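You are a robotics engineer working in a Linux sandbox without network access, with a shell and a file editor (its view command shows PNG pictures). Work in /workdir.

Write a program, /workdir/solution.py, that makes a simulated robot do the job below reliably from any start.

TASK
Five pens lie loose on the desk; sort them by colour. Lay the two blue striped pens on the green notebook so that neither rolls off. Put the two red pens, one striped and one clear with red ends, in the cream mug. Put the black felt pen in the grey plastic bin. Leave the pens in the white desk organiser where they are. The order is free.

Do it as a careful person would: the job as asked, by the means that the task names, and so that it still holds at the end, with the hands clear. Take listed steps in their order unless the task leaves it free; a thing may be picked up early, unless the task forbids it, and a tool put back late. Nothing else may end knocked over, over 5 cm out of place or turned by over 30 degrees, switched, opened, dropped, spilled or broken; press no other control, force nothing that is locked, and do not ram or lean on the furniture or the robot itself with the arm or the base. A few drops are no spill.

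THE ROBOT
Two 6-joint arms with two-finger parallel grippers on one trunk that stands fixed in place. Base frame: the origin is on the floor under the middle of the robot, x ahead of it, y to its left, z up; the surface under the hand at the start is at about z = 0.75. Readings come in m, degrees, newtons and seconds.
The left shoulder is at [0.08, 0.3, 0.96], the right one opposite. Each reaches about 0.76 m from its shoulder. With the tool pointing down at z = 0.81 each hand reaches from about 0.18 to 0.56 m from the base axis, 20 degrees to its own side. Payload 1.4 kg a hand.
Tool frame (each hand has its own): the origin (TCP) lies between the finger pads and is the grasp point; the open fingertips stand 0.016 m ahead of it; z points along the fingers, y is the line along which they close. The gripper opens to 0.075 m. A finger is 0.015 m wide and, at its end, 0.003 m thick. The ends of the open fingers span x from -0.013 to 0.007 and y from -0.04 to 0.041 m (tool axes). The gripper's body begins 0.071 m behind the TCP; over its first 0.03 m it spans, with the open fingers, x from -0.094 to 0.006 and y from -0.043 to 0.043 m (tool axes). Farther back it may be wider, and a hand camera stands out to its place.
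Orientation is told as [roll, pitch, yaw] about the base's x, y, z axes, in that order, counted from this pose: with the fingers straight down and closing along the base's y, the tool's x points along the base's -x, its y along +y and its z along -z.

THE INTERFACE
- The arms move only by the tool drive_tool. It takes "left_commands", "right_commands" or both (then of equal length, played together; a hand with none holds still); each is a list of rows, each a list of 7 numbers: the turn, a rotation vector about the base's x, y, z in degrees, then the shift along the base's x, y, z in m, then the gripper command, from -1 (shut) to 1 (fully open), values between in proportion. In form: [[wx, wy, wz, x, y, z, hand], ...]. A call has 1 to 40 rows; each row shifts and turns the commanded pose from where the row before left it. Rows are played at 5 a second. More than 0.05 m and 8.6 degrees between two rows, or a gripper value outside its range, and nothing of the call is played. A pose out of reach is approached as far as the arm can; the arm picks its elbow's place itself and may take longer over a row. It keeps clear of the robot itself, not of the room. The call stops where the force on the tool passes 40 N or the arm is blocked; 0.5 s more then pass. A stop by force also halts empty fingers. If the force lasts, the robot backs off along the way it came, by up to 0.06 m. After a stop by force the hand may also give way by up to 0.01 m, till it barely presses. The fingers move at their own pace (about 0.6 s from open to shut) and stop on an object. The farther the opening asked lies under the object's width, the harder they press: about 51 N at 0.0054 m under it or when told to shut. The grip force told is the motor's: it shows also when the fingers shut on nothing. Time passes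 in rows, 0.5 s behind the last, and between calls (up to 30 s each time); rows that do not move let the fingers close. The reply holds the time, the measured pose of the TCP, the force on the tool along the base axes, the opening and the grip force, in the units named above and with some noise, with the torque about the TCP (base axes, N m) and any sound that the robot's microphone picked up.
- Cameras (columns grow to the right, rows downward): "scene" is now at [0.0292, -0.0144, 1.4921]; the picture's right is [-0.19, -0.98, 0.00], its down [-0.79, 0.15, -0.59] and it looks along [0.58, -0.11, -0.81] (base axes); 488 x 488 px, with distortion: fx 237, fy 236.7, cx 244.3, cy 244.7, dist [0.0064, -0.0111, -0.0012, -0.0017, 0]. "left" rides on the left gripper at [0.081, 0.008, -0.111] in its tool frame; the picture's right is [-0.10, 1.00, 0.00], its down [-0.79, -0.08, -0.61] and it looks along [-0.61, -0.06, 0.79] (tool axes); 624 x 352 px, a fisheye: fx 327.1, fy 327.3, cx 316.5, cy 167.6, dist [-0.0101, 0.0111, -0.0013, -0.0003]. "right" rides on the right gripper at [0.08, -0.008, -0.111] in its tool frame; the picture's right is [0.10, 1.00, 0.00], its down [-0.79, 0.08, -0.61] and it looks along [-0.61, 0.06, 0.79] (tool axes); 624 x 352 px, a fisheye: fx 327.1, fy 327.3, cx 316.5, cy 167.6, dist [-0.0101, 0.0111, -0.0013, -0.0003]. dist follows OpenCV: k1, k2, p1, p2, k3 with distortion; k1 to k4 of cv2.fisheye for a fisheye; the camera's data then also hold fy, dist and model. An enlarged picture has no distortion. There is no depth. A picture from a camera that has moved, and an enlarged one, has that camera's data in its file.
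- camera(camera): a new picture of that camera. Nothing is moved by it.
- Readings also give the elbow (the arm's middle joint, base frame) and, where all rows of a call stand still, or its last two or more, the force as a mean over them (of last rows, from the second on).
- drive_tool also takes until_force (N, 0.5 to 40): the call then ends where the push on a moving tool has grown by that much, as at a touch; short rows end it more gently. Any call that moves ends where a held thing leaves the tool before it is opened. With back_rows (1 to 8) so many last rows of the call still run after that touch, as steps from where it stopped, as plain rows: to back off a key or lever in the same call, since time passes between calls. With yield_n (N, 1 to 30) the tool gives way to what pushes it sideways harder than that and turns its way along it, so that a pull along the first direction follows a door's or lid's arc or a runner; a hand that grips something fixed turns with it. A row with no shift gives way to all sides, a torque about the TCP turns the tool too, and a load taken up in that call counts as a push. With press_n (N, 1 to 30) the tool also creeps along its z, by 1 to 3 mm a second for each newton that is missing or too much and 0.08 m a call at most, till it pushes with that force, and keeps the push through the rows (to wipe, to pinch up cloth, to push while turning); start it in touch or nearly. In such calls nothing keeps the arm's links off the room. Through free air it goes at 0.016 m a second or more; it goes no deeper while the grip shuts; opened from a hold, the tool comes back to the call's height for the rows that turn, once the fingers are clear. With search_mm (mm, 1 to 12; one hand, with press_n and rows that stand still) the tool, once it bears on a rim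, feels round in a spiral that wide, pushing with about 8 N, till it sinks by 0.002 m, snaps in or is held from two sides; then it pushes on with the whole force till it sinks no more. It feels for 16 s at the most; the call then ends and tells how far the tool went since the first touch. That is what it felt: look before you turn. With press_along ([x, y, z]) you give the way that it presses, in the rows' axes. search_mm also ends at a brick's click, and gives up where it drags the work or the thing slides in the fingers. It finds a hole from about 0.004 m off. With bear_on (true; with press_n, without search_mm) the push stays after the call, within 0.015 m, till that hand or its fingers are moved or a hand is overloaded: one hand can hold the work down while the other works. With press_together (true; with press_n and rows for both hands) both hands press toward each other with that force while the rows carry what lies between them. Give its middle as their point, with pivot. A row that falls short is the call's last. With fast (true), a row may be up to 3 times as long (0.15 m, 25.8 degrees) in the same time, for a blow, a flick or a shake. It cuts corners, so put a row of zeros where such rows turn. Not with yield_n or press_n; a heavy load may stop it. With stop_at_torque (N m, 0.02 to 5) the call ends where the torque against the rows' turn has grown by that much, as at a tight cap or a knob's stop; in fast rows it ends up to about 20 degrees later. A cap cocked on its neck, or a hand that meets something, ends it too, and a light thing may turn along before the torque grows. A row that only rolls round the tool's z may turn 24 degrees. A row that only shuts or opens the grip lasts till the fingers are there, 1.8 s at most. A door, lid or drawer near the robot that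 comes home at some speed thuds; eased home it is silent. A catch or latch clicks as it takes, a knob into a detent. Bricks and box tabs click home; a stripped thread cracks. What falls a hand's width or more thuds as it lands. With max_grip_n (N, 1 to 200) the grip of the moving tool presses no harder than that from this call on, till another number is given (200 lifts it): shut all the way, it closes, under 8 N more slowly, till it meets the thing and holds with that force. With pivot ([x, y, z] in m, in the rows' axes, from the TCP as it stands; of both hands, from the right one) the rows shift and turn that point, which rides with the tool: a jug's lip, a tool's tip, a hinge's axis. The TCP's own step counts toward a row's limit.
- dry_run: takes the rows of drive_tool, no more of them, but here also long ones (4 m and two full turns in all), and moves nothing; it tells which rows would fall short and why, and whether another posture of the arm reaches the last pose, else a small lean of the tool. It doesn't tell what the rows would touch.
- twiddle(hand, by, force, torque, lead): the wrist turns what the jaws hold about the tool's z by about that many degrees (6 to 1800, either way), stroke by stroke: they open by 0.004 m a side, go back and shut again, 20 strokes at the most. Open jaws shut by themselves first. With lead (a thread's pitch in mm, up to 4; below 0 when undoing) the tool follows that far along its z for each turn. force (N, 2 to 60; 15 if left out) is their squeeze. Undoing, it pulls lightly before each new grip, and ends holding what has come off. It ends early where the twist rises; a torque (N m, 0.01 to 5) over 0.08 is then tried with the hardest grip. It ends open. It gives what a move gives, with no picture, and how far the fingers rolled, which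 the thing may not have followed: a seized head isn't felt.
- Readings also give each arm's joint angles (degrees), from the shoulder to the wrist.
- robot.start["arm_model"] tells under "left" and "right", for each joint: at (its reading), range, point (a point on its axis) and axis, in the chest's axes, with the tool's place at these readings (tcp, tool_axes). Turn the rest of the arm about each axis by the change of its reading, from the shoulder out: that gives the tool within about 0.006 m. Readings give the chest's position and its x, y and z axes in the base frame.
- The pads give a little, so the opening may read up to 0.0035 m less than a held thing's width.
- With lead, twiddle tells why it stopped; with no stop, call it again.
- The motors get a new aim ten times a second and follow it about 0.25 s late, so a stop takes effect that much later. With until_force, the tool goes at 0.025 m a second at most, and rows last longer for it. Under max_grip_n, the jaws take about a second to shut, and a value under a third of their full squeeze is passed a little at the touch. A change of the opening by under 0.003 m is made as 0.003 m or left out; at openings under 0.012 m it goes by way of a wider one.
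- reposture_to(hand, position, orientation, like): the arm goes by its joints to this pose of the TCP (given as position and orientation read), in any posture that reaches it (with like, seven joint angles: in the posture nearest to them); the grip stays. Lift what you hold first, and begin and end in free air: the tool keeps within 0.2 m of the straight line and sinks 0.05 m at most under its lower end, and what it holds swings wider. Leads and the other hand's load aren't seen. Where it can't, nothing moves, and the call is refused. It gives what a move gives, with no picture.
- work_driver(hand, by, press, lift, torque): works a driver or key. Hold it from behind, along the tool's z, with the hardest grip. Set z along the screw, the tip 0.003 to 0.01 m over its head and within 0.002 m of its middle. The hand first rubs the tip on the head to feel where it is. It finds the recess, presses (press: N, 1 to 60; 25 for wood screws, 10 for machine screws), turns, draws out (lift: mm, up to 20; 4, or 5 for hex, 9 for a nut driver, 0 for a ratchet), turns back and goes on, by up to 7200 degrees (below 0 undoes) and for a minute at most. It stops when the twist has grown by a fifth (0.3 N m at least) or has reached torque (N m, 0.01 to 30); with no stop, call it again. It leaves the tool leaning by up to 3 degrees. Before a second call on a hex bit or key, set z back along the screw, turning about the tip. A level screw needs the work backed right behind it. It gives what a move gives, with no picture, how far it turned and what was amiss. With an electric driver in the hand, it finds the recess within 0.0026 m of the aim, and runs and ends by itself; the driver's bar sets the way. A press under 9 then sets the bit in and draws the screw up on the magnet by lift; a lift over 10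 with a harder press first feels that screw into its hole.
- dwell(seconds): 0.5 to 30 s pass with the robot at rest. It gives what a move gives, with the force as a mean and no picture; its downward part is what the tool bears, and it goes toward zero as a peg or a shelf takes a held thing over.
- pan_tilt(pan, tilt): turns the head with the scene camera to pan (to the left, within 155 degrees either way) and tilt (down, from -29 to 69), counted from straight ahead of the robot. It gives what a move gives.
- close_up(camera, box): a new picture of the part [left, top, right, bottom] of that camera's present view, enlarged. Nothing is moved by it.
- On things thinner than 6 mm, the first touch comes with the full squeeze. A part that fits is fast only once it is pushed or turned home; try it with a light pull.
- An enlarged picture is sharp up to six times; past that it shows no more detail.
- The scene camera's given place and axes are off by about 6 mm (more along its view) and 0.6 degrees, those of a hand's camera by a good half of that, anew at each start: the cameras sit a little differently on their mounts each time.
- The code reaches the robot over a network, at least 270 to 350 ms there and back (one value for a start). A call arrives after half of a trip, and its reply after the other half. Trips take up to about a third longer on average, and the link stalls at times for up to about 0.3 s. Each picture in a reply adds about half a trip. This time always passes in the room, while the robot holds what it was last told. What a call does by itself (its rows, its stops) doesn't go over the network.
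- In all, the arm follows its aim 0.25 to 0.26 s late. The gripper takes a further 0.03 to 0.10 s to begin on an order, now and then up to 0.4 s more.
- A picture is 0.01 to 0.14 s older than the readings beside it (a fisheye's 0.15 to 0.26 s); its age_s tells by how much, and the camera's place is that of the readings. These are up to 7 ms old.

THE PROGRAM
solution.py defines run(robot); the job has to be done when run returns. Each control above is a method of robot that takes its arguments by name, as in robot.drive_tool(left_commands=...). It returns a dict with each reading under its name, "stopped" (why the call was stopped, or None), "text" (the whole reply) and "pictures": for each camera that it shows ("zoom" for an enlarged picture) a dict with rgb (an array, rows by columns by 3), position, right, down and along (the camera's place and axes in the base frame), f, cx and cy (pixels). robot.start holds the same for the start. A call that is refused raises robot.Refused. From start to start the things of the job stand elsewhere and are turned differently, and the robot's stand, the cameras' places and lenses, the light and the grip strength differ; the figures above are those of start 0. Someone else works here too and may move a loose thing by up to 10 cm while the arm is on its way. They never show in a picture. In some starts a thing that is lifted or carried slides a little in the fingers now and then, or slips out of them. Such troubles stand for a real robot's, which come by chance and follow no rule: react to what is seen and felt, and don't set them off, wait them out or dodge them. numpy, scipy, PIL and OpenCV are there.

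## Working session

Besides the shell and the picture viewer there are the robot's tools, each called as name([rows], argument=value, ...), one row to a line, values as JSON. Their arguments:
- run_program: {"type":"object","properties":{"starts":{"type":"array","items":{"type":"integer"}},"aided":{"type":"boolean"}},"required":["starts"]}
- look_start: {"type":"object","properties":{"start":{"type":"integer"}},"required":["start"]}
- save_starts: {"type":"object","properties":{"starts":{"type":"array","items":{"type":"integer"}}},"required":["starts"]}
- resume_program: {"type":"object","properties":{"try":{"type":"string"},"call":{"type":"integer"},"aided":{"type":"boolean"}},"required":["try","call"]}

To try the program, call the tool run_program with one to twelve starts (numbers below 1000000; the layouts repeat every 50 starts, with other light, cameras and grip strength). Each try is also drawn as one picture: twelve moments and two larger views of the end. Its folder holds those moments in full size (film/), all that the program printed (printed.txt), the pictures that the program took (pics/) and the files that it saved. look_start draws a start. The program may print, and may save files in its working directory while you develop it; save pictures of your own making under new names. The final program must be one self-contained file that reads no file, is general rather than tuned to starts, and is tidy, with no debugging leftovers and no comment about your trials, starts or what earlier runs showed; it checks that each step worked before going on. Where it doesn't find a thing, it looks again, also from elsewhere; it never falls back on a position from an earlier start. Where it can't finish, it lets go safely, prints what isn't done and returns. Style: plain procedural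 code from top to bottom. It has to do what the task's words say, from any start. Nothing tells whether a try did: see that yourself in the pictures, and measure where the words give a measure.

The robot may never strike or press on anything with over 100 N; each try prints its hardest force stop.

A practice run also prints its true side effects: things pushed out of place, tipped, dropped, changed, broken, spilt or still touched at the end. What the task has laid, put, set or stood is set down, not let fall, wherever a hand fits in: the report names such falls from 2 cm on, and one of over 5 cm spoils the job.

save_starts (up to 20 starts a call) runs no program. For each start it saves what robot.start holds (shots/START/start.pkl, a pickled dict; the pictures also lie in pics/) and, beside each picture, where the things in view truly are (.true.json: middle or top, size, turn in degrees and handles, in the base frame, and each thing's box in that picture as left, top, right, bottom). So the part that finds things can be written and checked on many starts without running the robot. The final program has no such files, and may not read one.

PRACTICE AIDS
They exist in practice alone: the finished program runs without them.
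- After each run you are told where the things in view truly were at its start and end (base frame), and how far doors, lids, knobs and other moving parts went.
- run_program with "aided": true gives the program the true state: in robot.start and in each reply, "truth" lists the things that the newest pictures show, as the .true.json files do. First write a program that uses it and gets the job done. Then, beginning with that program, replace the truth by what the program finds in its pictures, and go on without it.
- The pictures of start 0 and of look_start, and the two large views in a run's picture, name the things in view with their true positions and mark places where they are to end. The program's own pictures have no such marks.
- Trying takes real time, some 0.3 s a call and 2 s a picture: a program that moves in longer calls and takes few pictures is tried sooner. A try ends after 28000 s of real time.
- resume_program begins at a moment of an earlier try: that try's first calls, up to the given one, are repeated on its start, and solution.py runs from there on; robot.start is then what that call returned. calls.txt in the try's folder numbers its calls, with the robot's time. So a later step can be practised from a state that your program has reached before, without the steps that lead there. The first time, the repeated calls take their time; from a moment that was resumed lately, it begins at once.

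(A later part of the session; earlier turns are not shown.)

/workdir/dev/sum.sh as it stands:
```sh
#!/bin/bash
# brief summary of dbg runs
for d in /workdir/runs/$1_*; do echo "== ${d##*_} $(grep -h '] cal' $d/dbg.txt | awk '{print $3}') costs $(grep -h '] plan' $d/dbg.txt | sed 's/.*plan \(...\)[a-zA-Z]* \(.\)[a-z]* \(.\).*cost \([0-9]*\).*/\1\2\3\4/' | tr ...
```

run_program(starts=[100,103,112,113,118,119,152,162], aided=true)

```text
start 100: the program ran to its end; ended at 609 s after 303 calls; force stops 0; side effects: none; picture: runs/018_start100/film.png
truly, at the start (base frame, m): clear gel pen middle [0.417, 0.1, 0.754], turned -90.0 degrees; mug middle [0.591, 0.111, 0.797], turned -111.0 degrees; striped ballpoint pen middle [0.417, 0.04, 0.754], turned -90.0 degrees; felt pen middle [0.417, -0.02, 0.754], turned -90.0 degrees; parts bin middle [0.64, -0.059, 0.812], turned -82.0 degrees; striped ballpoint pen middle [0.417, -0.08, 0.754], turned -90.0 degrees; notebook middle [0.458, -0.335, 0.756], turned -150.0 degrees; striped ballpoint pen middle [0.417, -0.14, 0.754], turned -90.0 degrees; new sealing strip length middle [0.6, -0.308, 0.753], turned to 0.0 degrees (shut 0.0, open 50.0); new sealing strip length middle [0.6, -0.266, 0.753], turned to -0.0 degrees (shut 0.0, open 50.0); new sealing strip middle [0.6, -0.35, 0.754], turned -90.0 degrees; new sealing strip length middle [0.6, -0.224, 0.753], turned to -0.0 degrees (shut 0.0, open 50.0); new sealing strip length middle [0.6, -0.392, 0.753], turned to 0.0 degrees (shut 0.0, open 50.0); new sealing strip length middle [0.6, -0.434, 0.753], turned to -0.0 degrees (shut 0.0, open 50.0); steel screw dish middle [0.662, -0.265, 0.76], turned -90.0 degrees; new sealing strip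 length middle [0.6, -0.476, 0.753], turned to -0.0 degrees (shut 0.0, open 50.0)
truly, at the end (base frame, m): clear gel pen middle [0.621, 0.131, 0.827], turned -91.0 degrees; mug middle [0.591, 0.111, 0.797], turned -111.0 degrees; striped ballpoint pen middle [0.593, 0.118, 0.817], turned -25.0 degrees; felt pen middle [0.609, -0.056, 0.758], turned -81.0 degrees; parts bin middle [0.64, -0.059, 0.813], turned -82.0 degrees; striped ballpoint pen middle [0.475, -0.316, 0.767], turned -143.0 degrees; notebook middle [0.458, -0.335, 0.756], turned -150.0 degrees; striped ballpoint pen middle [0.438, -0.34, 0.767], turned -143.0 degrees; new sealing strip length middle [0.6, -0.476, 0.753], turned to -0.0 degrees (shut 0.0, open 50.0); new sealing strip length middle [0.6, -0.434, 0.753], turned to -0.0 degrees (shut 0.0, open 50.0); new sealing strip length middle [0.6, -0.392, 0.753], turned to 0.0 degrees (shut 0.0, open 50.0); new foam gasket middle [0.602, -0.68, 0.753], turned -90.0 degrees; new sealing strip middle [0.6, -0.35, 0.754], turned -90.0 degrees
truly, parts that move: new sealing strip length turns from 0 (shut) to 50 (open) degrees: 0 at the start, 0 to 0 on the way, 0 at the end; new sealing strip length turns from 0 (shut) to 50 (open) degrees: -0 at the start, -0 to -0 on the way, -0 at the end; new sealing strip length turns from 0 (shut) to 50 (open) degrees: -0 at the start, -0 to -0 on the way, -0 at the end; new sealing strip length turns from 0 (shut) to 50 (open) degrees: 0 at the start, 0 to 0 on the way, 0 at the end; new sealing strip length turns from 0 (shut) to 50 (open) degrees: -0 at the start, -0 to -0 on the way, -0 at the end; new sealing strip length turns from 0 (shut) to 50 (open) degrees: -0 at the start, -0 to -0 on the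 way, -0 at the end; new sealing strip length turns from 0 (shut) to 50 (open) degrees: -0 at the start, -0 to -0 on the way, -0 at the end; rubber sealing strip length turns from 0 (shut) to 50 (open) degrees: 0 at the start, 0 to 0 on the way, -0 at the end
Setback: the blue pen is no longer under the hand
All five pens are sorted.

start 103: the program ran to its end; ended at 723 s after 340 calls; force stops 0; side effects: none; picture: runs/018_start103/film.png
truly, at the start (base frame, m): clear gel pen middle [0.367, 0.15, 0.754], turned -90.0 degrees; mug middle [0.651, 0.208, 0.797], turned 81.0 degrees; striped ballpoint pen middle [0.367, 0.09, 0.754], turned -90.0 degrees; felt pen middle [0.367, 0.03, 0.754], turned -90.0 degrees; parts bin middle [0.611, -0.068, 0.812], turned 83.0 degrees; striped ballpoint pen middle [0.367, -0.03, 0.754], turned -90.0 degrees; notebook middle [0.389, -0.326, 0.756], turned 37.0 degrees; striped ballpoint pen middle [0.367, -0.09, 0.754], turned -90.0 degrees; new sealing strip middle [0.55, -0.3, 0.754], turned -90.0 degrees; new sealing strip length middle [0.55, -0.342, 0.753], turned to 0.0 degrees (shut 0.0, open 50.0); new sealing strip length middle [0.55, -0.258, 0.753], turned to 0.0 degrees (shut 0.0, open 50.0); new sealing strip length middle [0.55, -0.384, 0.753], turned to -0.0 degrees (shut 0.0, open 50.0); new sealing strip length middle [0.55, -0.216, 0.753], turned to -0.0 degrees (shut 0.0, open 50.0); new sealing strip length middle [0.55, -0.426, 0.753], turned to -0.0 degrees (shut 0.0, open 50.0); steel screw dish middle [0.612, -0.215, 0.76], turned -90.0 degrees; power lead connector middle [0.66, -0.32, 0.755], turned 0.0 degrees
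truly, at the end (base frame, m): clear gel pen middle [0.666, 0.173, 0.827], turned -155.0 degrees; mug middle [0.651, 0.208, 0.797], turned 81.0 degrees; striped ballpoint pen middle [0.659, 0.195, 0.819], turned -139.0 degrees; felt pen middle [0.63, -0.071, 0.758], turned -79.0 degrees; parts bin middle [0.611, -0.069, 0.812], turned 82.0 degrees; striped ballpoint pen middle [0.37, -0.333, 0.767], turned -134.0 degrees; notebook middle [0.389, -0.326, 0.756], turned 37.0 degrees; striped ballpoint pen middle [0.402, -0.305, 0.767], turned -134.0 degrees; new sealing strip length middle [0.55, -0.426, 0.753], turned to -0.0 degrees (shut 0.0, open 50.0); new foam gasket middle [0.552, -0.63, 0.753], turned -90.0 degrees; new sealing strip length middle [0.55, -0.384, 0.753], turned to -0.0 degrees (shut 0.0, open 50.0); new sealing strip length middle [0.55, -0.342, 0.753], turned to 0.0 degrees (shut 0.0, open 50.0); pink mouse rear side button middle [0.599, 0.655, 0.772], slid to -0.0 (shut 0.0, open 0.001); new sealing strip middle [0.55, -0.3, 0.754], turned -90.0 degrees; round mouse mat middle [0.617, 0.618, 0.751], turned -90.0 degrees; pink mouse top button middle [0.631, 0.667, 0.783], slid to -0.0 (shut 0.0, open 0.001)
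truly, parts that move: new sealing strip length turns from 0 (shut) to 50 (open) degrees: 0 at the start, 0 to 0 on the way, 0 at the end; new sealing strip length turns from 0 (shut) to 50 (open) degrees: 0 at the start, 0 to 0 on the way, 0 at the end; new sealing strip length turns from 0 (shut) to 50 (open) degrees: -0 at the start, -0 to -0 on the way, -0 at the end; new sealing strip length turns from 0 (shut) to 50 (open) degrees: -0 at the start, -0 to -0 on the way, -0 at the end; new sealing strip length turns from 0 (shut) to 50 (open) degrees: -0 at the start, -0 to -0 on the way, -0 at the end; new sealing strip length turns from 0 (shut) to 50 (open) degrees: -0 at the start, -0 to -0 on the way, -0 at the end; rubber sealing strip length turns from 0 (shut) to 50 (open) degrees: -0 at the start, -0 to -0 on the way, -0 at the end; rubber sealing strip length turns from 0 (shut) to 50 (open) degrees: 0 at the start, 0 to 0 on the way, 0 at the end
Setback: stopped in row 12 (right hand): the held thing left the tool; the commanded pose is now the measured one
Setback: the red pen is not where it was
All five pens are sorted.

start 112: the program ran to its end; ended at 560 s after 289 calls; force stops 0; side effects: none; picture: runs/018_start112/film.png
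truly, at the start (base frame, m): clear gel pen middle [0.417, 0.15, 0.754], turned -90.0 degrees; mug middle [0.587, 0.333, 0.797], turned 108.0 degrees; striped ballpoint pen middle [0.417, 0.09, 0.754], turned -90.0 degrees; felt pen middle [0.417, 0.03, 0.754], turned -90.0 degrees; parts bin middle [0.722, -0.034, 0.812], turned 60.0 degrees; striped ballpoint pen middle [0.417, -0.03, 0.754], turned -90.0 degrees; notebook middle [0.456, -0.295, 0.756], turned 15.0 degrees; striped ballpoint pen middle [0.417, -0.09, 0.754], turned -90.0 degrees; new sealing strip middle [0.6, -0.3, 0.754], turned -90.0 degrees; new sealing strip length middle [0.6, -0.258, 0.753], turned to 0.0 degrees (shut 0.0, open 50.0); new sealing strip length middle [0.6, -0.342, 0.753], turned to 0.0 degrees (shut 0.0, open 50.0); new sealing strip length middle [0.6, -0.216, 0.753], turned to -0.0 degrees (shut 0.0, open 50.0); new sealing strip length middle [0.6, -0.384, 0.753], turned to -0.0 degrees (shut 0.0, open 50.0); new sealing strip length middle [0.6, -0.174, 0.753], turned to -0.0 degrees (shut 0.0, open 50.0); new sealing strip length middle [0.6, -0.426, 0.753], turned to -0.0 degrees (shut 0.0, open 50.0); steel screw dish middle [0.662, -0.215, 0.76], turned -90.0 degrees
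truly, at the end (base frame, m): clear gel pen middle [0.614, 0.304, 0.827], turned -134.0 degrees; mug middle [0.587, 0.333, 0.797], turned 108.0 degrees; striped ballpoint pen middle [0.594, 0.306, 0.817], turned -9.0 degrees; felt pen middle [0.607, -0.035, 0.825], turned -171.0 degrees; parts bin middle [0.722, -0.034, 0.813], turned 60.0 degrees; striped ballpoint pen middle [0.483, -0.282, 0.767], turned -152.0 degrees; notebook middle [0.456, -0.295, 0.756], turned 15.0 degrees; striped ballpoint pen middle [0.441, -0.297, 0.767], turned -151.0 degrees; new sealing strip length middle [0.6, -0.426, 0.753], turned to -0.0 degrees (shut 0.0, open 50.0); new foam gasket middle [0.602, -0.63, 0.753], turned -90.0 degrees; new sealing strip length middle [0.6, -0.384, 0.753], turned to -0.0 degrees (shut 0.0, open 50.0); new sealing strip length middle [0.6, -0.342, 0.753], turned to 0.0 degrees (shut 0.0, open 50.0)
truly, parts that move: new sealing strip length turns from 0 (shut) to 50 (open) degrees: 0 at the start, 0 to 0 on the way, 0 at the end; new sealing strip length turns from 0 (shut) to 50 (open) degrees: 0 at the start, 0 to 0 on the way, 0 at the end; new sealing strip length turns from 0 (shut) to 50 (open) degrees: -0 at the start, -0 to -0 on the way, -0 at the end; new sealing strip length turns from 0 (shut) to 50 (open) degrees: -0 at the start, -0 to -0 on the way, -0 at the end; new sealing strip length turns from 0 (shut) to 50 (open) degrees: -0 at the start, -0 to -0 on the way, -0 at the end; new sealing strip length turns from 0 (shut) to 50 (open) degrees: -0 at the start, -0 to -0 on the way, -0 at the end; rubber sealing strip length turns from 0 (shut) to 50 (open) degrees: -0 at the start, -0 to -0 on the way, -0 at the end; rubber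 sealing strip length turns from 0 (shut) to 50 (open) degrees: 0 at the start, 0 to 0 on the way, 0 at the end
All five pens are sorted.

start 113: the program ran to its end; ended at 591 s after 290 calls; force stops 0; side effects: felt pen was let fall 3 cm into its place; picture: runs/018_start113/film.png
truly, at the start (base frame, m): clear gel pen middle [0.317, 0.15, 0.754], turned -90.0 degrees; mug middle [0.509, 0.243, 0.797], turned -56.0 degrees; striped ballpoint pen middle [0.317, 0.09, 0.754], turned -90.0 degrees; felt pen middle [0.317, 0.03, 0.754], turned -90.0 degrees; parts bin middle [0.632, -0.04, 0.812], turned 81.0 degrees; striped ballpoint pen middle [0.317, -0.03, 0.754], turned -90.0 degrees; notebook middle [0.343, -0.401, 0.756], turned -72.0 degrees; striped ballpoint pen middle [0.317, -0.09, 0.754], turned -90.0 degrees; new sealing strip middle [0.5, -0.3, 0.754], turned -90.0 degrees; new sealing strip length middle [0.5, -0.342, 0.753], turned to 0.0 degrees (shut 0.0, open 50.0); new sealing strip length middle [0.5, -0.258, 0.753], turned to 0.0 degrees (shut 0.0, open 50.0); new sealing strip length middle [0.5, -0.384, 0.753], turned to -0.0 degrees (shut 0.0, open 50.0); new sealing strip length middle [0.5, -0.216, 0.753], turned to -0.0 degrees (shut 0.0, open 50.0); new sealing strip length middle [0.5, -0.426, 0.753], turned to -0.0 degrees (shut 0.0, open 50.0); new sealing strip length middle [0.5, -0.174, 0.753], turned to -0.0 degrees (shut 0.0, open 50.0); steel screw dish middle [0.562, -0.215, 0.76], turned -90.0 degrees
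truly, at the end (base frame, m): clear gel pen middle [0.521, 0.256, 0.825], turned -111.0 degrees; mug middle [0.509, 0.243, 0.797], turned -56.0 degrees; striped ballpoint pen middle [0.51, 0.25, 0.82], turned -33.0 degrees; felt pen middle [0.601, -0.011, 0.758], turned -129.0 degrees; parts bin middle [0.632, -0.04, 0.813], turned 81.0 degrees; striped ballpoint pen middle [0.352, -0.424, 0.767], turned -73.0 degrees; notebook middle [0.343, -0.402, 0.756], turned -72.0 degrees; striped ballpoint pen middle [0.341, -0.382, 0.767], turned -73.0 degrees; new sealing strip length middle [0.5, -0.426, 0.753], turned to -0.0 degrees (shut 0.0, open 50.0); new foam gasket middle [0.502, -0.63, 0.753], turned -90.0 degrees; new sealing strip length middle [0.5, -0.384, 0.753], turned to -0.0 degrees (shut 0.0, open 50.0); new sealing strip length middle [0.5, -0.342, 0.753], turned to 0.0 degrees (shut 0.0, open 50.0); new sealing strip middle [0.5, -0.3, 0.754], turned -90.0 degrees; round mouse mat middle [0.567, 0.618, 0.751], turned -90.0 degrees; pink mouse middle [0.579, 0.655, 0.769], turned -8.0 degrees; pink mouse left button middle [0.57, 0.689, 0.774], slid to -0.0 (shut 0.0, open 0.001)
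truly, parts that move: new sealing strip length turns from 0 (shut) to 50 (open) degrees: 0 at the start, 0 to 0 on the way, 0 at the end; new sealing strip length turns from 0 (shut) to 50 (open) degrees: 0 at the start, 0 to 0 on the way, 0 at the end; new sealing strip length turns from 0 (shut) to 50 (open) degrees: -0 at the start, -0 to -0 on the way, -0 at the end; new sealing strip length turns from 0 (shut) to 50 (open) degrees: -0 at the start, -0 to -0 on the way, -0 at the end; new sealing strip length turns from 0 (shut) to 50 (open) degrees: -0 at the start, -0 to -0 on the way, -0 at the end; new sealing strip length turns from 0 (shut) to 50 (open) degrees: -0 at the start, -0 to -0 on the way, -0 at the end; pink mouse left button slides from 0 (shut) to 1 (open) mm: -0 at the start, -0 to -0 on the way, -0 at the end; pink mouse rear side button slides from 0 (shut) to 1 (open) mm: -0 at the start, -0 to -0 on the way, -0 at the end
All five pens are sorted.

start 118: the program ran to its end; ended at 561 s after 281 calls; force stops 0; side effects: none; picture: runs/018_start118/film.png
truly, at the start (base frame, m): clear gel pen middle [0.367, 0.1, 0.754], turned -90.0 degrees; mug middle [0.558, 0.209, 0.797], turned 13.0 degrees; striped ballpoint pen middle [0.367, 0.04, 0.754], turned -90.0 degrees; felt pen middle [0.367, -0.02, 0.754], turned -90.0 degrees; parts bin middle [0.582, -0.059, 0.812], turned -6.0 degrees; striped ballpoint pen middle [0.367, -0.08, 0.754], turned -90.0 degrees; notebook middle [0.42, -0.459, 0.756], turned 178.0 degrees; striped ballpoint pen middle [0.367, -0.14, 0.754], turned -90.0 degrees; new sealing strip length middle [0.55, -0.308, 0.753], turned to 0.0 degrees (shut 0.0, open 50.0); new sealing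 strip length middle [0.55, -0.266, 0.753], turned to -0.0 degrees (shut 0.0, open 50.0); new sealing strip middle [0.55, -0.35, 0.754], turned -90.0 degrees; new sealing strip length middle [0.55, -0.224, 0.753], turned to -0.0 degrees (shut 0.0, open 50.0); new sealing strip length middle [0.55, -0.392, 0.753], turned to 0.0 degrees (shut 0.0, open 50.0); new sealing strip length middle [0.55, -0.434, 0.753], turned to -0.0 degrees (shut 0.0, open 50.0); steel screw dish middle [0.612, -0.265, 0.76], turned -90.0 degrees; new sealing strip length middle [0.55, -0.476, 0.753], turned to -0.0 degrees (shut 0.0, open 50.0)
truly, at the end (base frame, m): clear gel pen middle [0.545, 0.218, 0.82], turned -69.0 degrees; mug middle [0.558, 0.209, 0.797], turned 13.0 degrees; striped ballpoint pen middle [0.561, 0.213, 0.825], turned -65.0 degrees; felt pen middle [0.589, -0.084, 0.758], turned -18.0 degrees; parts bin middle [0.581, -0.059, 0.813], turned -6.0 degrees; striped ballpoint pen middle [0.436, -0.456, 0.767], turned -167.0 degrees; notebook middle [0.42, -0.459, 0.756], turned 178.0 degrees; striped ballpoint pen middle [0.393, -0.456, 0.767], turned -168.0 degrees; new sealing strip length middle [0.55, -0.476, 0.753], turned to -0.0 degrees (shut 0.0, open 50.0); new sealing strip length middle [0.55, -0.434, 0.753], turned to -0.0 degrees (shut 0.0, open 50.0); new sealing strip length middle [0.55, -0.392, 0.753], turned to 0.0 degrees (shut 0.0, open 50.0); new foam gasket middle [0.552, -0.68, 0.753], turned -90.0 degrees; new sealing strip middle [0.55, -0.35, 0.754], turned -90.0 degrees; new sealing strip length middle [0.55, -0.308, 0.753], turned to 0.0 degrees (shut 0.0, open 50.0); round mouse mat middle [0.617, 0.568, 0.751], turned -90.0 degrees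; pink mouse left button middle [0.62, 0.639, 0.774], slid to -0.0 (shut 0.0, open 0.001)
truly, parts that move: new sealing strip length turns from 0 (shut) to 50 (open) degrees: 0 at the start, 0 to 0 on the way, 0 at the end; new sealing strip length turns from 0 (shut) to 50 (open) degrees: -0 at the start, -0 to -0 on the way, -0 at the end; new sealing strip length turns from 0 (shut) to 50 (open) degrees: -0 at the start, -0 to -0 on the way, -0 at the end; new sealing strip length turns from 0 (shut) to 50 (open) degrees: 0 at the start, 0 to 0 on the way, 0 at the end; new sealing strip length turns from 0 (shut) to 50 (open) degrees: -0 at the start, -0 to -0 on the way, -0 at the end; new sealing strip length turns from 0 (shut) to 50 (open) degrees: -0 at the start, -0 to -0 on the way, -0 at the end; pink mouse left button slides from 0 (shut) to 1 (open) mm: -0 at the start, -0 to -0 on the way, -0 at the end; pink mouse rear side button slides from 0 (shut) to 1 (open) mm: -0 at the start, -0 to -0 on the way, -0 at the end
All five pens are sorted.

start 119: the program ran to its end; ended at 580 s after 292 calls; force stops 0; side effects: none; picture: runs/018_start119/film.png
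truly, at the start (base frame, m): clear gel pen middle [0.417, 0.15, 0.754], turned -90.0 degrees; mug middle [0.628, 0.2, 0.797], turned -4.0 degrees; striped ballpoint pen middle [0.417, 0.09, 0.754], turned -90.0 degrees; felt pen middle [0.417, 0.03, 0.754], turned -90.0 degrees; parts bin middle [0.646, -0.005, 0.812], turned -87.0 degrees; striped ballpoint pen middle [0.417, -0.03, 0.754], turned -90.0 degrees; notebook middle [0.438, -0.252, 0.756], turned -9.0 degrees; striped ballpoint pen middle [0.417, -0.09, 0.754], turned -90.0 degrees; new sealing strip middle [0.6, -0.3, 0.754], turned -90.0 degrees; new sealing strip length middle [0.6, -0.342, 0.753], turned to 0.0 degrees (shut 0.0, open 50.0); new sealing strip length middle [0.6, -0.258, 0.753], turned to 0.0 degrees (shut 0.0, open 50.0); new sealing strip length middle [0.6, -0.384, 0.753], turned to -0.0 degrees (shut 0.0, open 50.0); new sealing strip length middle [0.6, -0.216, 0.753], turned to -0.0 degrees (shut 0.0, open 50.0); new sealing strip length middle [0.6, -0.426, 0.753], turned to -0.0 degrees (shut 0.0, open 50.0); steel screw dish middle [0.662, -0.215, 0.76], turned -90.0 degrees; new foam gasket middle [0.602, -0.63, 0.753], turned -90.0 degrees
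truly, at the end (base frame, m): mug middle [0.628, 0.2, 0.797], turned -4.0 degrees; striped ballpoint pen middle [0.604, 0.192, 0.817], turned 58.0 degrees; felt pen middle [0.624, 0.004, 0.758], turned -84.0 degrees; parts bin middle [0.646, -0.005, 0.813], turned -87.0 degrees; striped ballpoint pen middle [0.461, -0.253, 0.767], turned -11.0 degrees; notebook middle [0.437, -0.252, 0.756], turned -9.0 degrees; striped ballpoint pen middle [0.418, -0.242, 0.767], turned -11.0 degrees; new sealing strip length middle [0.6, -0.426, 0.753], turned to -0.0 degrees (shut 0.0, open 50.0); new foam gasket middle [0.602, -0.63, 0.753], turned -90.0 degrees; new sealing strip length middle [0.6, -0.384, 0.753], turned to -0.0 degrees (shut 0.0, open 50.0); new sealing strip length middle [0.6, -0.342, 0.753], turned to 0.0 degrees (shut 0.0, open 50.0)
truly, parts that move: new sealing strip length turns from 0 (shut) to 50 (open) degrees: 0 at the start, 0 to 0 on the way, 0 at the end; new sealing strip length turns from 0 (shut) to 50 (open) degrees: 0 at the start, 0 to 0 on the way, 0 at the end; new sealing strip length turns from 0 (shut) to 50 (open) degrees: -0 at the start, -0 to -0 on the way, -0 at the end; new sealing strip length turns from 0 (shut) to 50 (open) degrees: -0 at the start, -0 to -0 on the way, -0 at the end; new sealing strip length turns from 0 (shut) to 50 (open) degrees: -0 at the start, -0 to -0 on the way, -0 at the end; new sealing strip length turns from 0 (shut) to 50 (open) degrees: -0 at the start, -0 to -0 on the way, -0 at the end; rubber sealing strip length turns from 0 (shut) to 50 (open) degrees: 0 at the start, 0 to 0 on the way, 0 at the end; rubber sealing strip length turns from 0 (shut) to 50 (open) degrees: 0.2 at the start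, 0.2 to 0.2 on the way, 0.2 at the end
All five pens are sorted.

start 152: the program ran to its end; ended at 609 s after 290 calls; force stops 0; side effects: none; picture: runs/018_start152/film.png
truly, at the start (base frame, m): clear gel pen middle [0.317, 0.15, 0.754], turned -90.0 degrees; mug middle [0.551, 0.275, 0.797], turned 157.0 degrees; striped ballpoint pen middle [0.317, 0.09, 0.754], turned -90.0 degrees; felt pen middle [0.317, 0.03, 0.754], turned -90.0 degrees; parts bin middle [0.531, -0.037, 0.812], turned 180.0 degrees; striped ballpoint pen middle [0.317, -0.03, 0.754], turned -90.0 degrees; notebook middle [0.338, -0.355, 0.756], turned 88.0 degrees; striped ballpoint pen middle [0.317, -0.09, 0.754], turned -90.0 degrees; new sealing strip middle [0.5, -0.3, 0.754], turned -90.0 degrees; new sealing strip length middle [0.5, -0.258, 0.753], turned to 0.0 degrees (shut 0.0, open 50.0); new sealing strip length middle [0.5, -0.342, 0.753], turned to 0.0 degrees (shut 0.0, open 50.0); new sealing strip length middle [0.5, -0.216, 0.753], turned to -0.0 degrees (shut 0.0, open 50.0); new sealing strip length middle [0.5, -0.384, 0.753], turned to -0.0 degrees (shut 0.0, open 50.0); new sealing strip length middle [0.5, -0.174, 0.753], turned to -0.0 degrees (shut 0.0, open 50.0); new sealing strip length middle [0.5, -0.426, 0.753], turned to -0.0 degrees (shut 0.0, open 50.0); steel screw dish middle [0.562, -0.215, 0.76], turned -90.0 degrees
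truly, at the end (base frame, m): clear gel pen middle [0.587, 0.257, 0.825], turned -92.0 degrees; mug middle [0.551, 0.275, 0.797], turned 157.0 degrees; striped ballpoint pen middle [0.569, 0.255, 0.819], turned -144.0 degrees; felt pen middle [0.531, -0.018, 0.758], turned -175.0 degrees; parts bin middle [0.531, -0.037, 0.813], turned 180.0 degrees; striped ballpoint pen middle [0.346, -0.333, 0.767], turned -111.0 degrees; notebook middle [0.338, -0.355, 0.756], turned 88.0 degrees; striped ballpoint pen middle [0.334, -0.377, 0.767], turned -109.0 degrees; new sealing strip length middle [0.5, -0.426, 0.753], turned to -0.0 degrees (shut 0.0, open 50.0); new foam gasket middle [0.502, -0.63, 0.753], turned -90.0 degrees; new sealing strip length middle [0.5, -0.384, 0.753], turned to -0.0 degrees (shut 0.0, open 50.0); new sealing strip length middle [0.5, -0.342, 0.753], turned to 0.0 degrees (shut 0.0, open 50.0); new sealing strip middle [0.5, -0.3, 0.754], turned -90.0 degrees; round mouse mat middle [0.567, 0.618, 0.751], turned -90.0 degrees; pink mouse middle [0.579, 0.655, 0.769], turned -8.0 degrees; pink mouse left button middle [0.57, 0.689, 0.774], slid to -0.0 (shut 0.0, open 0.001)
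truly, parts that move: new sealing strip length turns from 0 (shut) to 50 (open) degrees: 0 at the start, 0 to 0 on the way, 0 at the end; new sealing strip length turns from 0 (shut) to 50 (open) degrees: 0 at the start, 0 to 0 on the way, 0 at the end; new sealing strip length turns from 0 (shut) to 50 (open) degrees: -0 at the start, -0 to -0 on the way, -0 at the end; new sealing strip length turns from 0 (shut) to 50 (open) degrees: -0 at the start, -0 to -0 on the way, -0 at the end; new sealing strip length turns from 0 (shut) to 50 (open) degrees: -0 at the start, -0 to -0 on the way, -0 at the end; new sealing strip length turns from 0 (shut) to 50 (open) degrees: -0 at the start, -0 to -0 on the way, -0 at the end; pink mouse rear side button slides from 0 (shut) to 1 (open) mm: -0 at the start, -0 to -0 on the way, -0 at the end; pink mouse left button slides from 0 (shut) to 1 (open) mm: -0 at the start, -0 to -0 on the way, -0 at the end
All five pens are sorted.

start 162: the program ran to its end; ended at 619 s after 298 calls; force stops 0; side effects: none; picture: runs/018_start162/film.png
truly, at the start (base frame, m): clear gel pen middle [0.417, 0.15, 0.754], turned -90.0 degrees; mug middle [0.587, 0.333, 0.797], turned 108.0 degrees; striped ballpoint pen middle [0.417, 0.09, 0.754], turned -90.0 degrees; felt pen middle [0.417, 0.03, 0.754], turned -90.0 degrees; parts bin middle [0.722, -0.034, 0.812], turned 60.0 degrees; striped ballpoint pen middle [0.417, -0.03, 0.754], turned -90.0 degrees; notebook middle [0.456, -0.295, 0.756], turned 15.0 degrees; striped ballpoint pen middle [0.417, -0.09, 0.754], turned -90.0 degrees; new sealing strip middle [0.6, -0.3, 0.754], turned -90.0 degrees; new sealing strip length middle [0.6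, -0.342, 0.753], turned to 0.0 degrees (shut 0.0, open 50.0); new sealing strip length middle [0.6, -0.258, 0.753], turned to 0.0 degrees (shut 0.0, open 50.0); new sealing strip length middle [0.6, -0.384, 0.753], turned to -0.0 degrees (shut 0.0, open 50.0); new sealing strip length middle [0.6, -0.216, 0.753], turned to -0.0 degrees (shut 0.0, open 50.0); new sealing strip length middle [0.6, -0.426, 0.753], turned to -0.0 degrees (shut 0.0, open 50.0); new sealing strip length middle [0.6, -0.174, 0.753], turned to -0.0 degrees (shut 0.0, open 50.0); steel screw dish middle [0.662, -0.215, 0.76], turned -90.0 degrees
truly, at the end (base frame, m): clear gel pen middle [0.607, 0.322, 0.82], turned -44.0 degrees; mug middle [0.587, 0.333, 0.797], turned 108.0 degrees; striped ballpoint pen middle [0.599, 0.31, 0.829], turned -91.0 degrees; felt pen middle [0.665, 0.061, 0.824], turned -69.0 degrees; parts bin middle [0.722, -0.034, 0.813], turned 60.0 degrees; striped ballpoint pen middle [0.477, -0.29, 0.767], turned -171.0 degrees; notebook middle [0.456, -0.295, 0.756], turned 15.0 degrees; striped ballpoint pen middle [0.436, -0.3, 0.767], turned -170.0 degrees; new sealing strip length middle [0.6, -0.426, 0.753], turned to -0.0 degrees (shut 0.0, open 50.0); new foam gasket middle [0.602, -0.63, 0.753], turned -90.0 degrees; new sealing strip length middle [0.6, -0.384, 0.753], turned to -0.0 degrees (shut 0.0, open 50.0)
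truly, parts that move: new sealing strip length turns from 0 (shut) to 50 (open) degrees: 0 at the start, 0 to 0 on the way, 0 at the end; new sealing strip length turns from 0 (shut) to 50 (open) degrees: 0 at the start, 0 to 0 on the way, 0 at the end; new sealing strip length turns from 0 (shut) to 50 (open) degrees: -0 at the start, -0 to -0 on the way, -0 at the end; new sealing strip length turns from 0 (shut) to 50 (open) degrees: -0 at the start, -0 to -0 on the way, -0 at the end; new sealing strip length turns from 0 (shut) to 50 (open) degrees: -0 at the start, -0 to -0 on the way, -0 at the end; new sealing strip length turns from 0 (shut) to 50 (open) degrees: -0 at the start, -0 to -0 on the way, -0 at the end; rubber sealing strip length turns from 0 (shut) to 50 (open) degrees: -0 at the start, -0 to -0 on the way, -0 at the end; rubber sealing strip length turns from 0 (shut) to 50 (open) degrees: 0 at the start, 0 to 0 on the way, 0 at the end
All five pens are sorted.
```

```bash
cd /workdir && cat build.sh && wc -l src/*.py && bash dev/sum.sh 018 2>&1 | head -120
```

```text
#!/bin/bash
# usage: build.sh [dbg]
cd /workdir; cat src/p1_model.py src/p1b_search.py src/p2_vision.py src/p3_plan.py src/p4_motion.py src/p5_job.py > dev/lib.py
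cp dev/lib.py solution.py; [ "$1" = dbg ] && cat src/dbg.py >> solution.py
python3 -c "import ast;ast.parse(open('solution.py').read())" && wc -l solution.py
   47 src/collect.py
  128 src/dbg.py
   22 src/drop.py
   27 src/fault.py
  140 src/p1_model.py
   20 src/p1b_search.py
  376 src/p2_vision.py
  228 src/p3_plan.py
  362 src/p4_motion.py
  208 src/p5_job.py
 1558 total
== start100 424334424333 costs blunr6 blunr7 blunr6 redml5 redml8 blabr2 
== start103 434333424132 costs blunr6 blunr6 blunr6 redml5 redml5 redml5 blabr5 
[81] !! stopped in row 12 (right hand): the held thing left the tool; the commanded pose is now the measured one [] [[0.2426, 0.5213, 0.9597], [0.3999, -0.2555, 0.8235]]
== start112 424234433233 costs blunr6 blunr6 redml5 redml7 blabl47 
[278]    release touch False -8 err [-3. -4. -1.] tool [ 1. -4.  4.] tilt 171/10 z 0.832 foot 0.759 w 0.0068
== start113 033334033333 costs blunr6 blunr6 redml5 redml5 blabr39 
== start118 433333424232 costs blunr6 blunr6 redml5 redml5 blabr2 
== start119 323334424233 costs blunr6 blunr6 redml8 redml8 blabr2 
[236]    release touch False -3 err [-2. -8.  3.] tool [8. 3. 3.] tilt 11/12 z 0.829 foot 0.756 w 0.0069
== start152 024333022233 costs blunr6 blunr6 redml5 redml5 blabr0 
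== start162 424334432223 costs blunr6 blunr6 redml5 redml5 blabl47 
[286]    release touch False -11 err [ 1. -2.  1.] tool [-0. -2. -0.] tilt 171/9 z 0.831 foot 0.758 w 0.0066
```

```bash
cd /workdir && cat src/p1_model.py src/p1b_search.py
```

```text
"""Sort five loose pens: blue onto the notebook, red into the mug, black into the bin.

The head camera finds the things, the pens serve as marks that tie both arms to its view, and each
grasp is chosen together with the pose in which that pen can be set down. Units are metres and degrees.
"""
from functools import partial
from itertools import product

import cv2
import numpy as np
from scipy import ndimage
from scipy.optimize import least_squares
from scipy.spatial.transform import Rotation

# ---------------------------------------------------------------- the things

DESK = 0.75
DESK_MIDDLE = np.array([0.53, 0.0, DESK])  # of the part that the arms can reach
UP = np.array([0.0, 0.0, 1.0])
PEN_RADIUS, PEN_HALF = 0.004, 0.073
PEN_MARKS = np.array([-0.068, 0.0615])  # middle of the cap and end of the barrel, from the pen's middle
BOOK_HALF, BOOK_HEIGHT = np.array([0.105, 0.0765]), 0.013
MUG_RADIUS, MUG_HEIGHT = 0.039, 0.095
BIN_HALF, BIN_HEIGHT = np.array([0.1175, 0.075]), 0.125
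# Side, back, low front and front cheek of the bin: middle (u, |v|), half sizes and height.
BIN_WALLS = [(0, 0.0715, 0.1175, 0.0035, 0.125), (-0.1125, 0, 0.005, 0.075, 0.125),
             (0.1135, 0, 0.004, 0.075, 0.072), (0.114, 0.067, 0.0035, 0.008, 0.125)]
FLOOR = {"desk": 0.0, "notebook": BOOK_HEIGHT, "mug": 0.006, "bin": 0.003}
GOAL = {"blue": "notebook", "red": "mug", "black": "bin"}
COUNT = {"blue": 2, "red": 2, "black": 1}
MOST_MOVES, MOST_FAILURES = 24, 10  # in all, and in a row

# ---------------------------------------------------------------- the arms

SIDE = {"left": 1.0, "right": -1.0}
DOWN = np.diag([-1.0, 1.0, -1.0])
LIMITS = np.array([[-120, 120], [-88, 118], [25, 175], [-88, 88], [-88, 88], [-118, 118]], float)
UPPER_ARM, FOREARM, FOREARM_BEND, WRIST_LINK = 0.264, np.hypot(0.245, 0.06), np.arctan2(0.06, 0.245), 0.074
WRIST_TO_TCP = np.array([0.044, 0.0, 0.1663])
PINCH = np.array([0.0, 0.0, 0.010])  # where a pen taken from a flat top sits in the tool frame
FULL_OPENING = 0.075
TRUNK_FRONT, TRUNK_TOP = 0.155, 0.865
REACH = 0.68  # from a shoulder, for a pen on the desk


def beads(first, last, count):
    """A row of spheres (x, y, z, radius), given in millimetres."""
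    return np.linspace(first, last, count) / 1000


FINGER = np.vstack([beads([-7, 1, 12, 4], [1, 1, 12, 4], 2), beads([-14, 2, 0, 5], [1, 2, 0, 5], 2),
                    beads([-24, 4, -14, 6], [-1, 4, -14, 6], 3), beads([-38, 6, -29, 8], [-4, 6, -29, 8], 4),
                    beads([-53, 9, -44, 11], [-8, 9, -44, 11], 4), beads([-70, 12, -62, 15], [-12, 12, -62, 15], 4)])
PALM = np.vstack([beads([-80, -35, -84, 15], [-80, 35, -84, 15], 5), beads([-8, -35, -84, 15], [-8, 35, -84, 15], 5),
                  beads([-44, -28, -88, 22], [-44, 28, -88, 22], 3), beads([-44, 0, -105, 33], [-44, 0, -180, 36], 4),
                  beads([-5, 0, -122, 9], [60, 0, -118, 10], 4), beads([85, 0, -115, 23], [85, 0, -115, 23], 1)])
WRIST = np.vstack([beads([65, 0, 0, 42], [55, 0, 40, 36], 2), beads([0, 0, 74, 42], [-36, 0, 0, 22], 3)])
BELOW_ELBOW = beads([0, 0, 45, 55], [210, 0, 60, 38], 6)
ABOVE_ELBOW = beads([0, 0, 0, 50], [0, 0, -180, 40], 4)


def turn(axes, angles):
    return Rotation.from_euler(axes, angles, degrees=True).as_matrix()


def swing(vector):
    return Rotation.from_rotvec(vector, degrees=True).as_matrix()


def heading(yaw):
    a = np.radians(yaw)
    return np.stack([np.cos(a), np.sin(a), 0 * a], -1)


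def bearing(vector):
    return np.degrees(np.arctan2(vector[..., 1], vector[..., 0]))


def local(points, thing):
    """Points in the frame of a thing that stands on the desk."""
    return (points - thing["centre"]) @ turn("z", thing["yaw"])


def carried(origin, axes, points):
    """Points given in moving frames, in the base frame."""
    return origin[:, None] + points[..., :3] @ axes.transpose(0, 2, 1)


def arm_model(hand, errors):
    """An arm whose joint zeros, shoulder and camera mount are off by these 18 numbers."""
    return {"hand": hand, "zeros": errors[:6], "shoulder": [0.06, 0.3 * SIDE[hand], 0.96] + errors[6:9],
            "shoulder axes": swing(errors[9:12]), "mount": errors[12:]}


AS_READ = {hand: arm_model(hand, np.zeros(18)) for hand in SIDE}


def forward(arm, joints):
    """TCP positions and tool axes for rows of six joint readings."""
    q = np.atleast_2d(joints) + arm["zeros"]
    a = np.radians(q)
    fore, wrist = a[:, 1] + a[:, 2] - FOREARM_BEND, a[:, 1:4].sum(1)
    out = 0.02 + UPPER_ARM * np.sin(a[:, 1]) + FOREARM * np.sin(fore) + WRIST_LINK * np.sin(wrist)
    up = UPPER_ARM * np.cos(a[:, 1]) + FOREARM * np.cos(fore) + WRIST_LINK * np.cos(wrist)
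    axes = turn("ZYX", np.c_[q[:, 0], np.degrees(wrist) - 180, q[:, 4]]) @ turn("z", q[:, 5:]) @ DOWN
    tcp = out[:, None] * heading(q[:, 0]) + up[:, None] * UP + axes @ WRIST_TO_TCP
    return arm["shoulder"] + tcp @ arm["shoulder axes"].T, arm["shoulder axes"] @ axes


def inverse(arm, position, axes):
    """Joint readings for rows of tool poses, and the degrees left to the nearest limit (below 0: out of reach)."""
    axes = arm["shoulder axes"].T @ np.reshape(axes, (-1, 3, 3))
    wrist = (position - arm["shoulder"]) @ arm["shoulder axes"] - axes @ WRIST_TO_TCP
    m = turn("z", -bearing(wrist)[:, None]) @ axes @ DOWN
    pitch = np.arctan2(m[:, 0, 2], m[:, 2, 2])
    out = np.hypot(wrist[:, 0], wrist[:, 1]) - 0.02 + WRIST_LINK * np.sin(pitch)
    up = wrist[:, 2] + WRIST_LINK * np.cos(pitch)
    stretch = (out ** 2 + up ** 2 - UPPER_ARM ** 2 - FOREARM ** 2) / (2 * UPPER_ARM * FOREARM)
    bend = np.arccos(np.clip(stretch, -1, 1))
    lift = np.arctan2(out, up) - np.arctan2(FOREARM * np.sin(bend), UPPER_ARM + FOREARM * np.cos(bend))
    elbow = bend + FOREARM_BEND
    angles = np.c_[lift, elbow, pitch + np.pi - lift - elbow,
                   np.arcsin(np.clip(-m[:, 1, 2], -1, 1)), np.arctan2(m[:, 1, 0], m[:, 1, 1])]
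    q = np.c_[bearing(wrist), np.degrees(angles)] - arm["zeros"]
    return q, np.minimum(q - LIMITS[:, 0], LIMITS[:, 1] - q).min(1) - 100 * np.maximum(stretch - 1, 0)


def arm_spheres(arm, joints, opening, held=None):
    """Middles and radii of the spheres that cover the fingers (listed first), the hand, its pen and the arm."""
    tcp, axes = forward(arm, joints)
    q, base = np.atleast_2d(joints) + arm["zeros"], arm["shoulder axes"]
    finger = FINGER + [0, opening / 2, 0, 0]
    tool = np.vstack([finger, finger * [1, -1, 1, 1], PALM])
    if held is not None:
        tool = np.vstack([tool, np.insert(held[0], 3, PEN_RADIUS, axis=1)])
    upper, fore, wrist = (base @ turn("ZY", np.c_[q[:, 0], q[:, 1:2 + i].sum(1) - 90 * i]) for i in range(3))
    elbow = arm["shoulder"] + 0.02 * heading(q[:, 0]) + UPPER_ARM * upper[:, :, 2]
    parts = [carried(tcp, axes, tool), carried(tcp - axes @ WRIST_TO_TCP, wrist, WRIST),
             carried(elbow, fore, BELOW_ELBOW), carried(elbow, upper, ABOVE_ELBOW)]
    return np.concatenate(parts, 1), np.r_[tool[:, 3], WRIST[:, 3], BELOW_ELBOW[:, 3], ABOVE_ELBOW[:, 3]]
def search(cost, low, high, tribes=8, rounds=80):
    """Differential evolution in separate tribes of 30; cost takes rows of parameters."""
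    rng = np.random.default_rng(0)
    low, high, count = np.array(low, float), np.array(high, float), 30 * tribes
    rows = rng.uniform(low, high, (6 * count, len(low)))
    costs = cost(rows)
    keep = rng.permutation(np.argsort(costs)[:count])
    rows, costs, tribe = rows[keep], costs[keep], np.arange(count) // 30
    for _ in range(rounds):
        leader = 30 * tribe + np.argsort(costs.reshape(-1, 30), axis=1)[tribe, rng.integers(5, size=count)]
        one, other = 30 * tribe + rng.integers(30, size=(2, count))
        trial = rows + rng.uniform(0.4, 0.9, (count, 1)) * (rows[leader] - rows + rows[one] - rows[other])
        trial = np.where(rng.random(rows.shape) < 0.9, trial, rows)
        trial = np.where(trial < low, (rows + low) / 2, np.where(trial > high, (rows + high) / 2, trial))
        trial_costs = cost(trial)
        better = trial_costs < costs
        rows[better], costs[better] = trial[better], trial_costs[better]
    return rows[costs.argmin()], costs.min()
```

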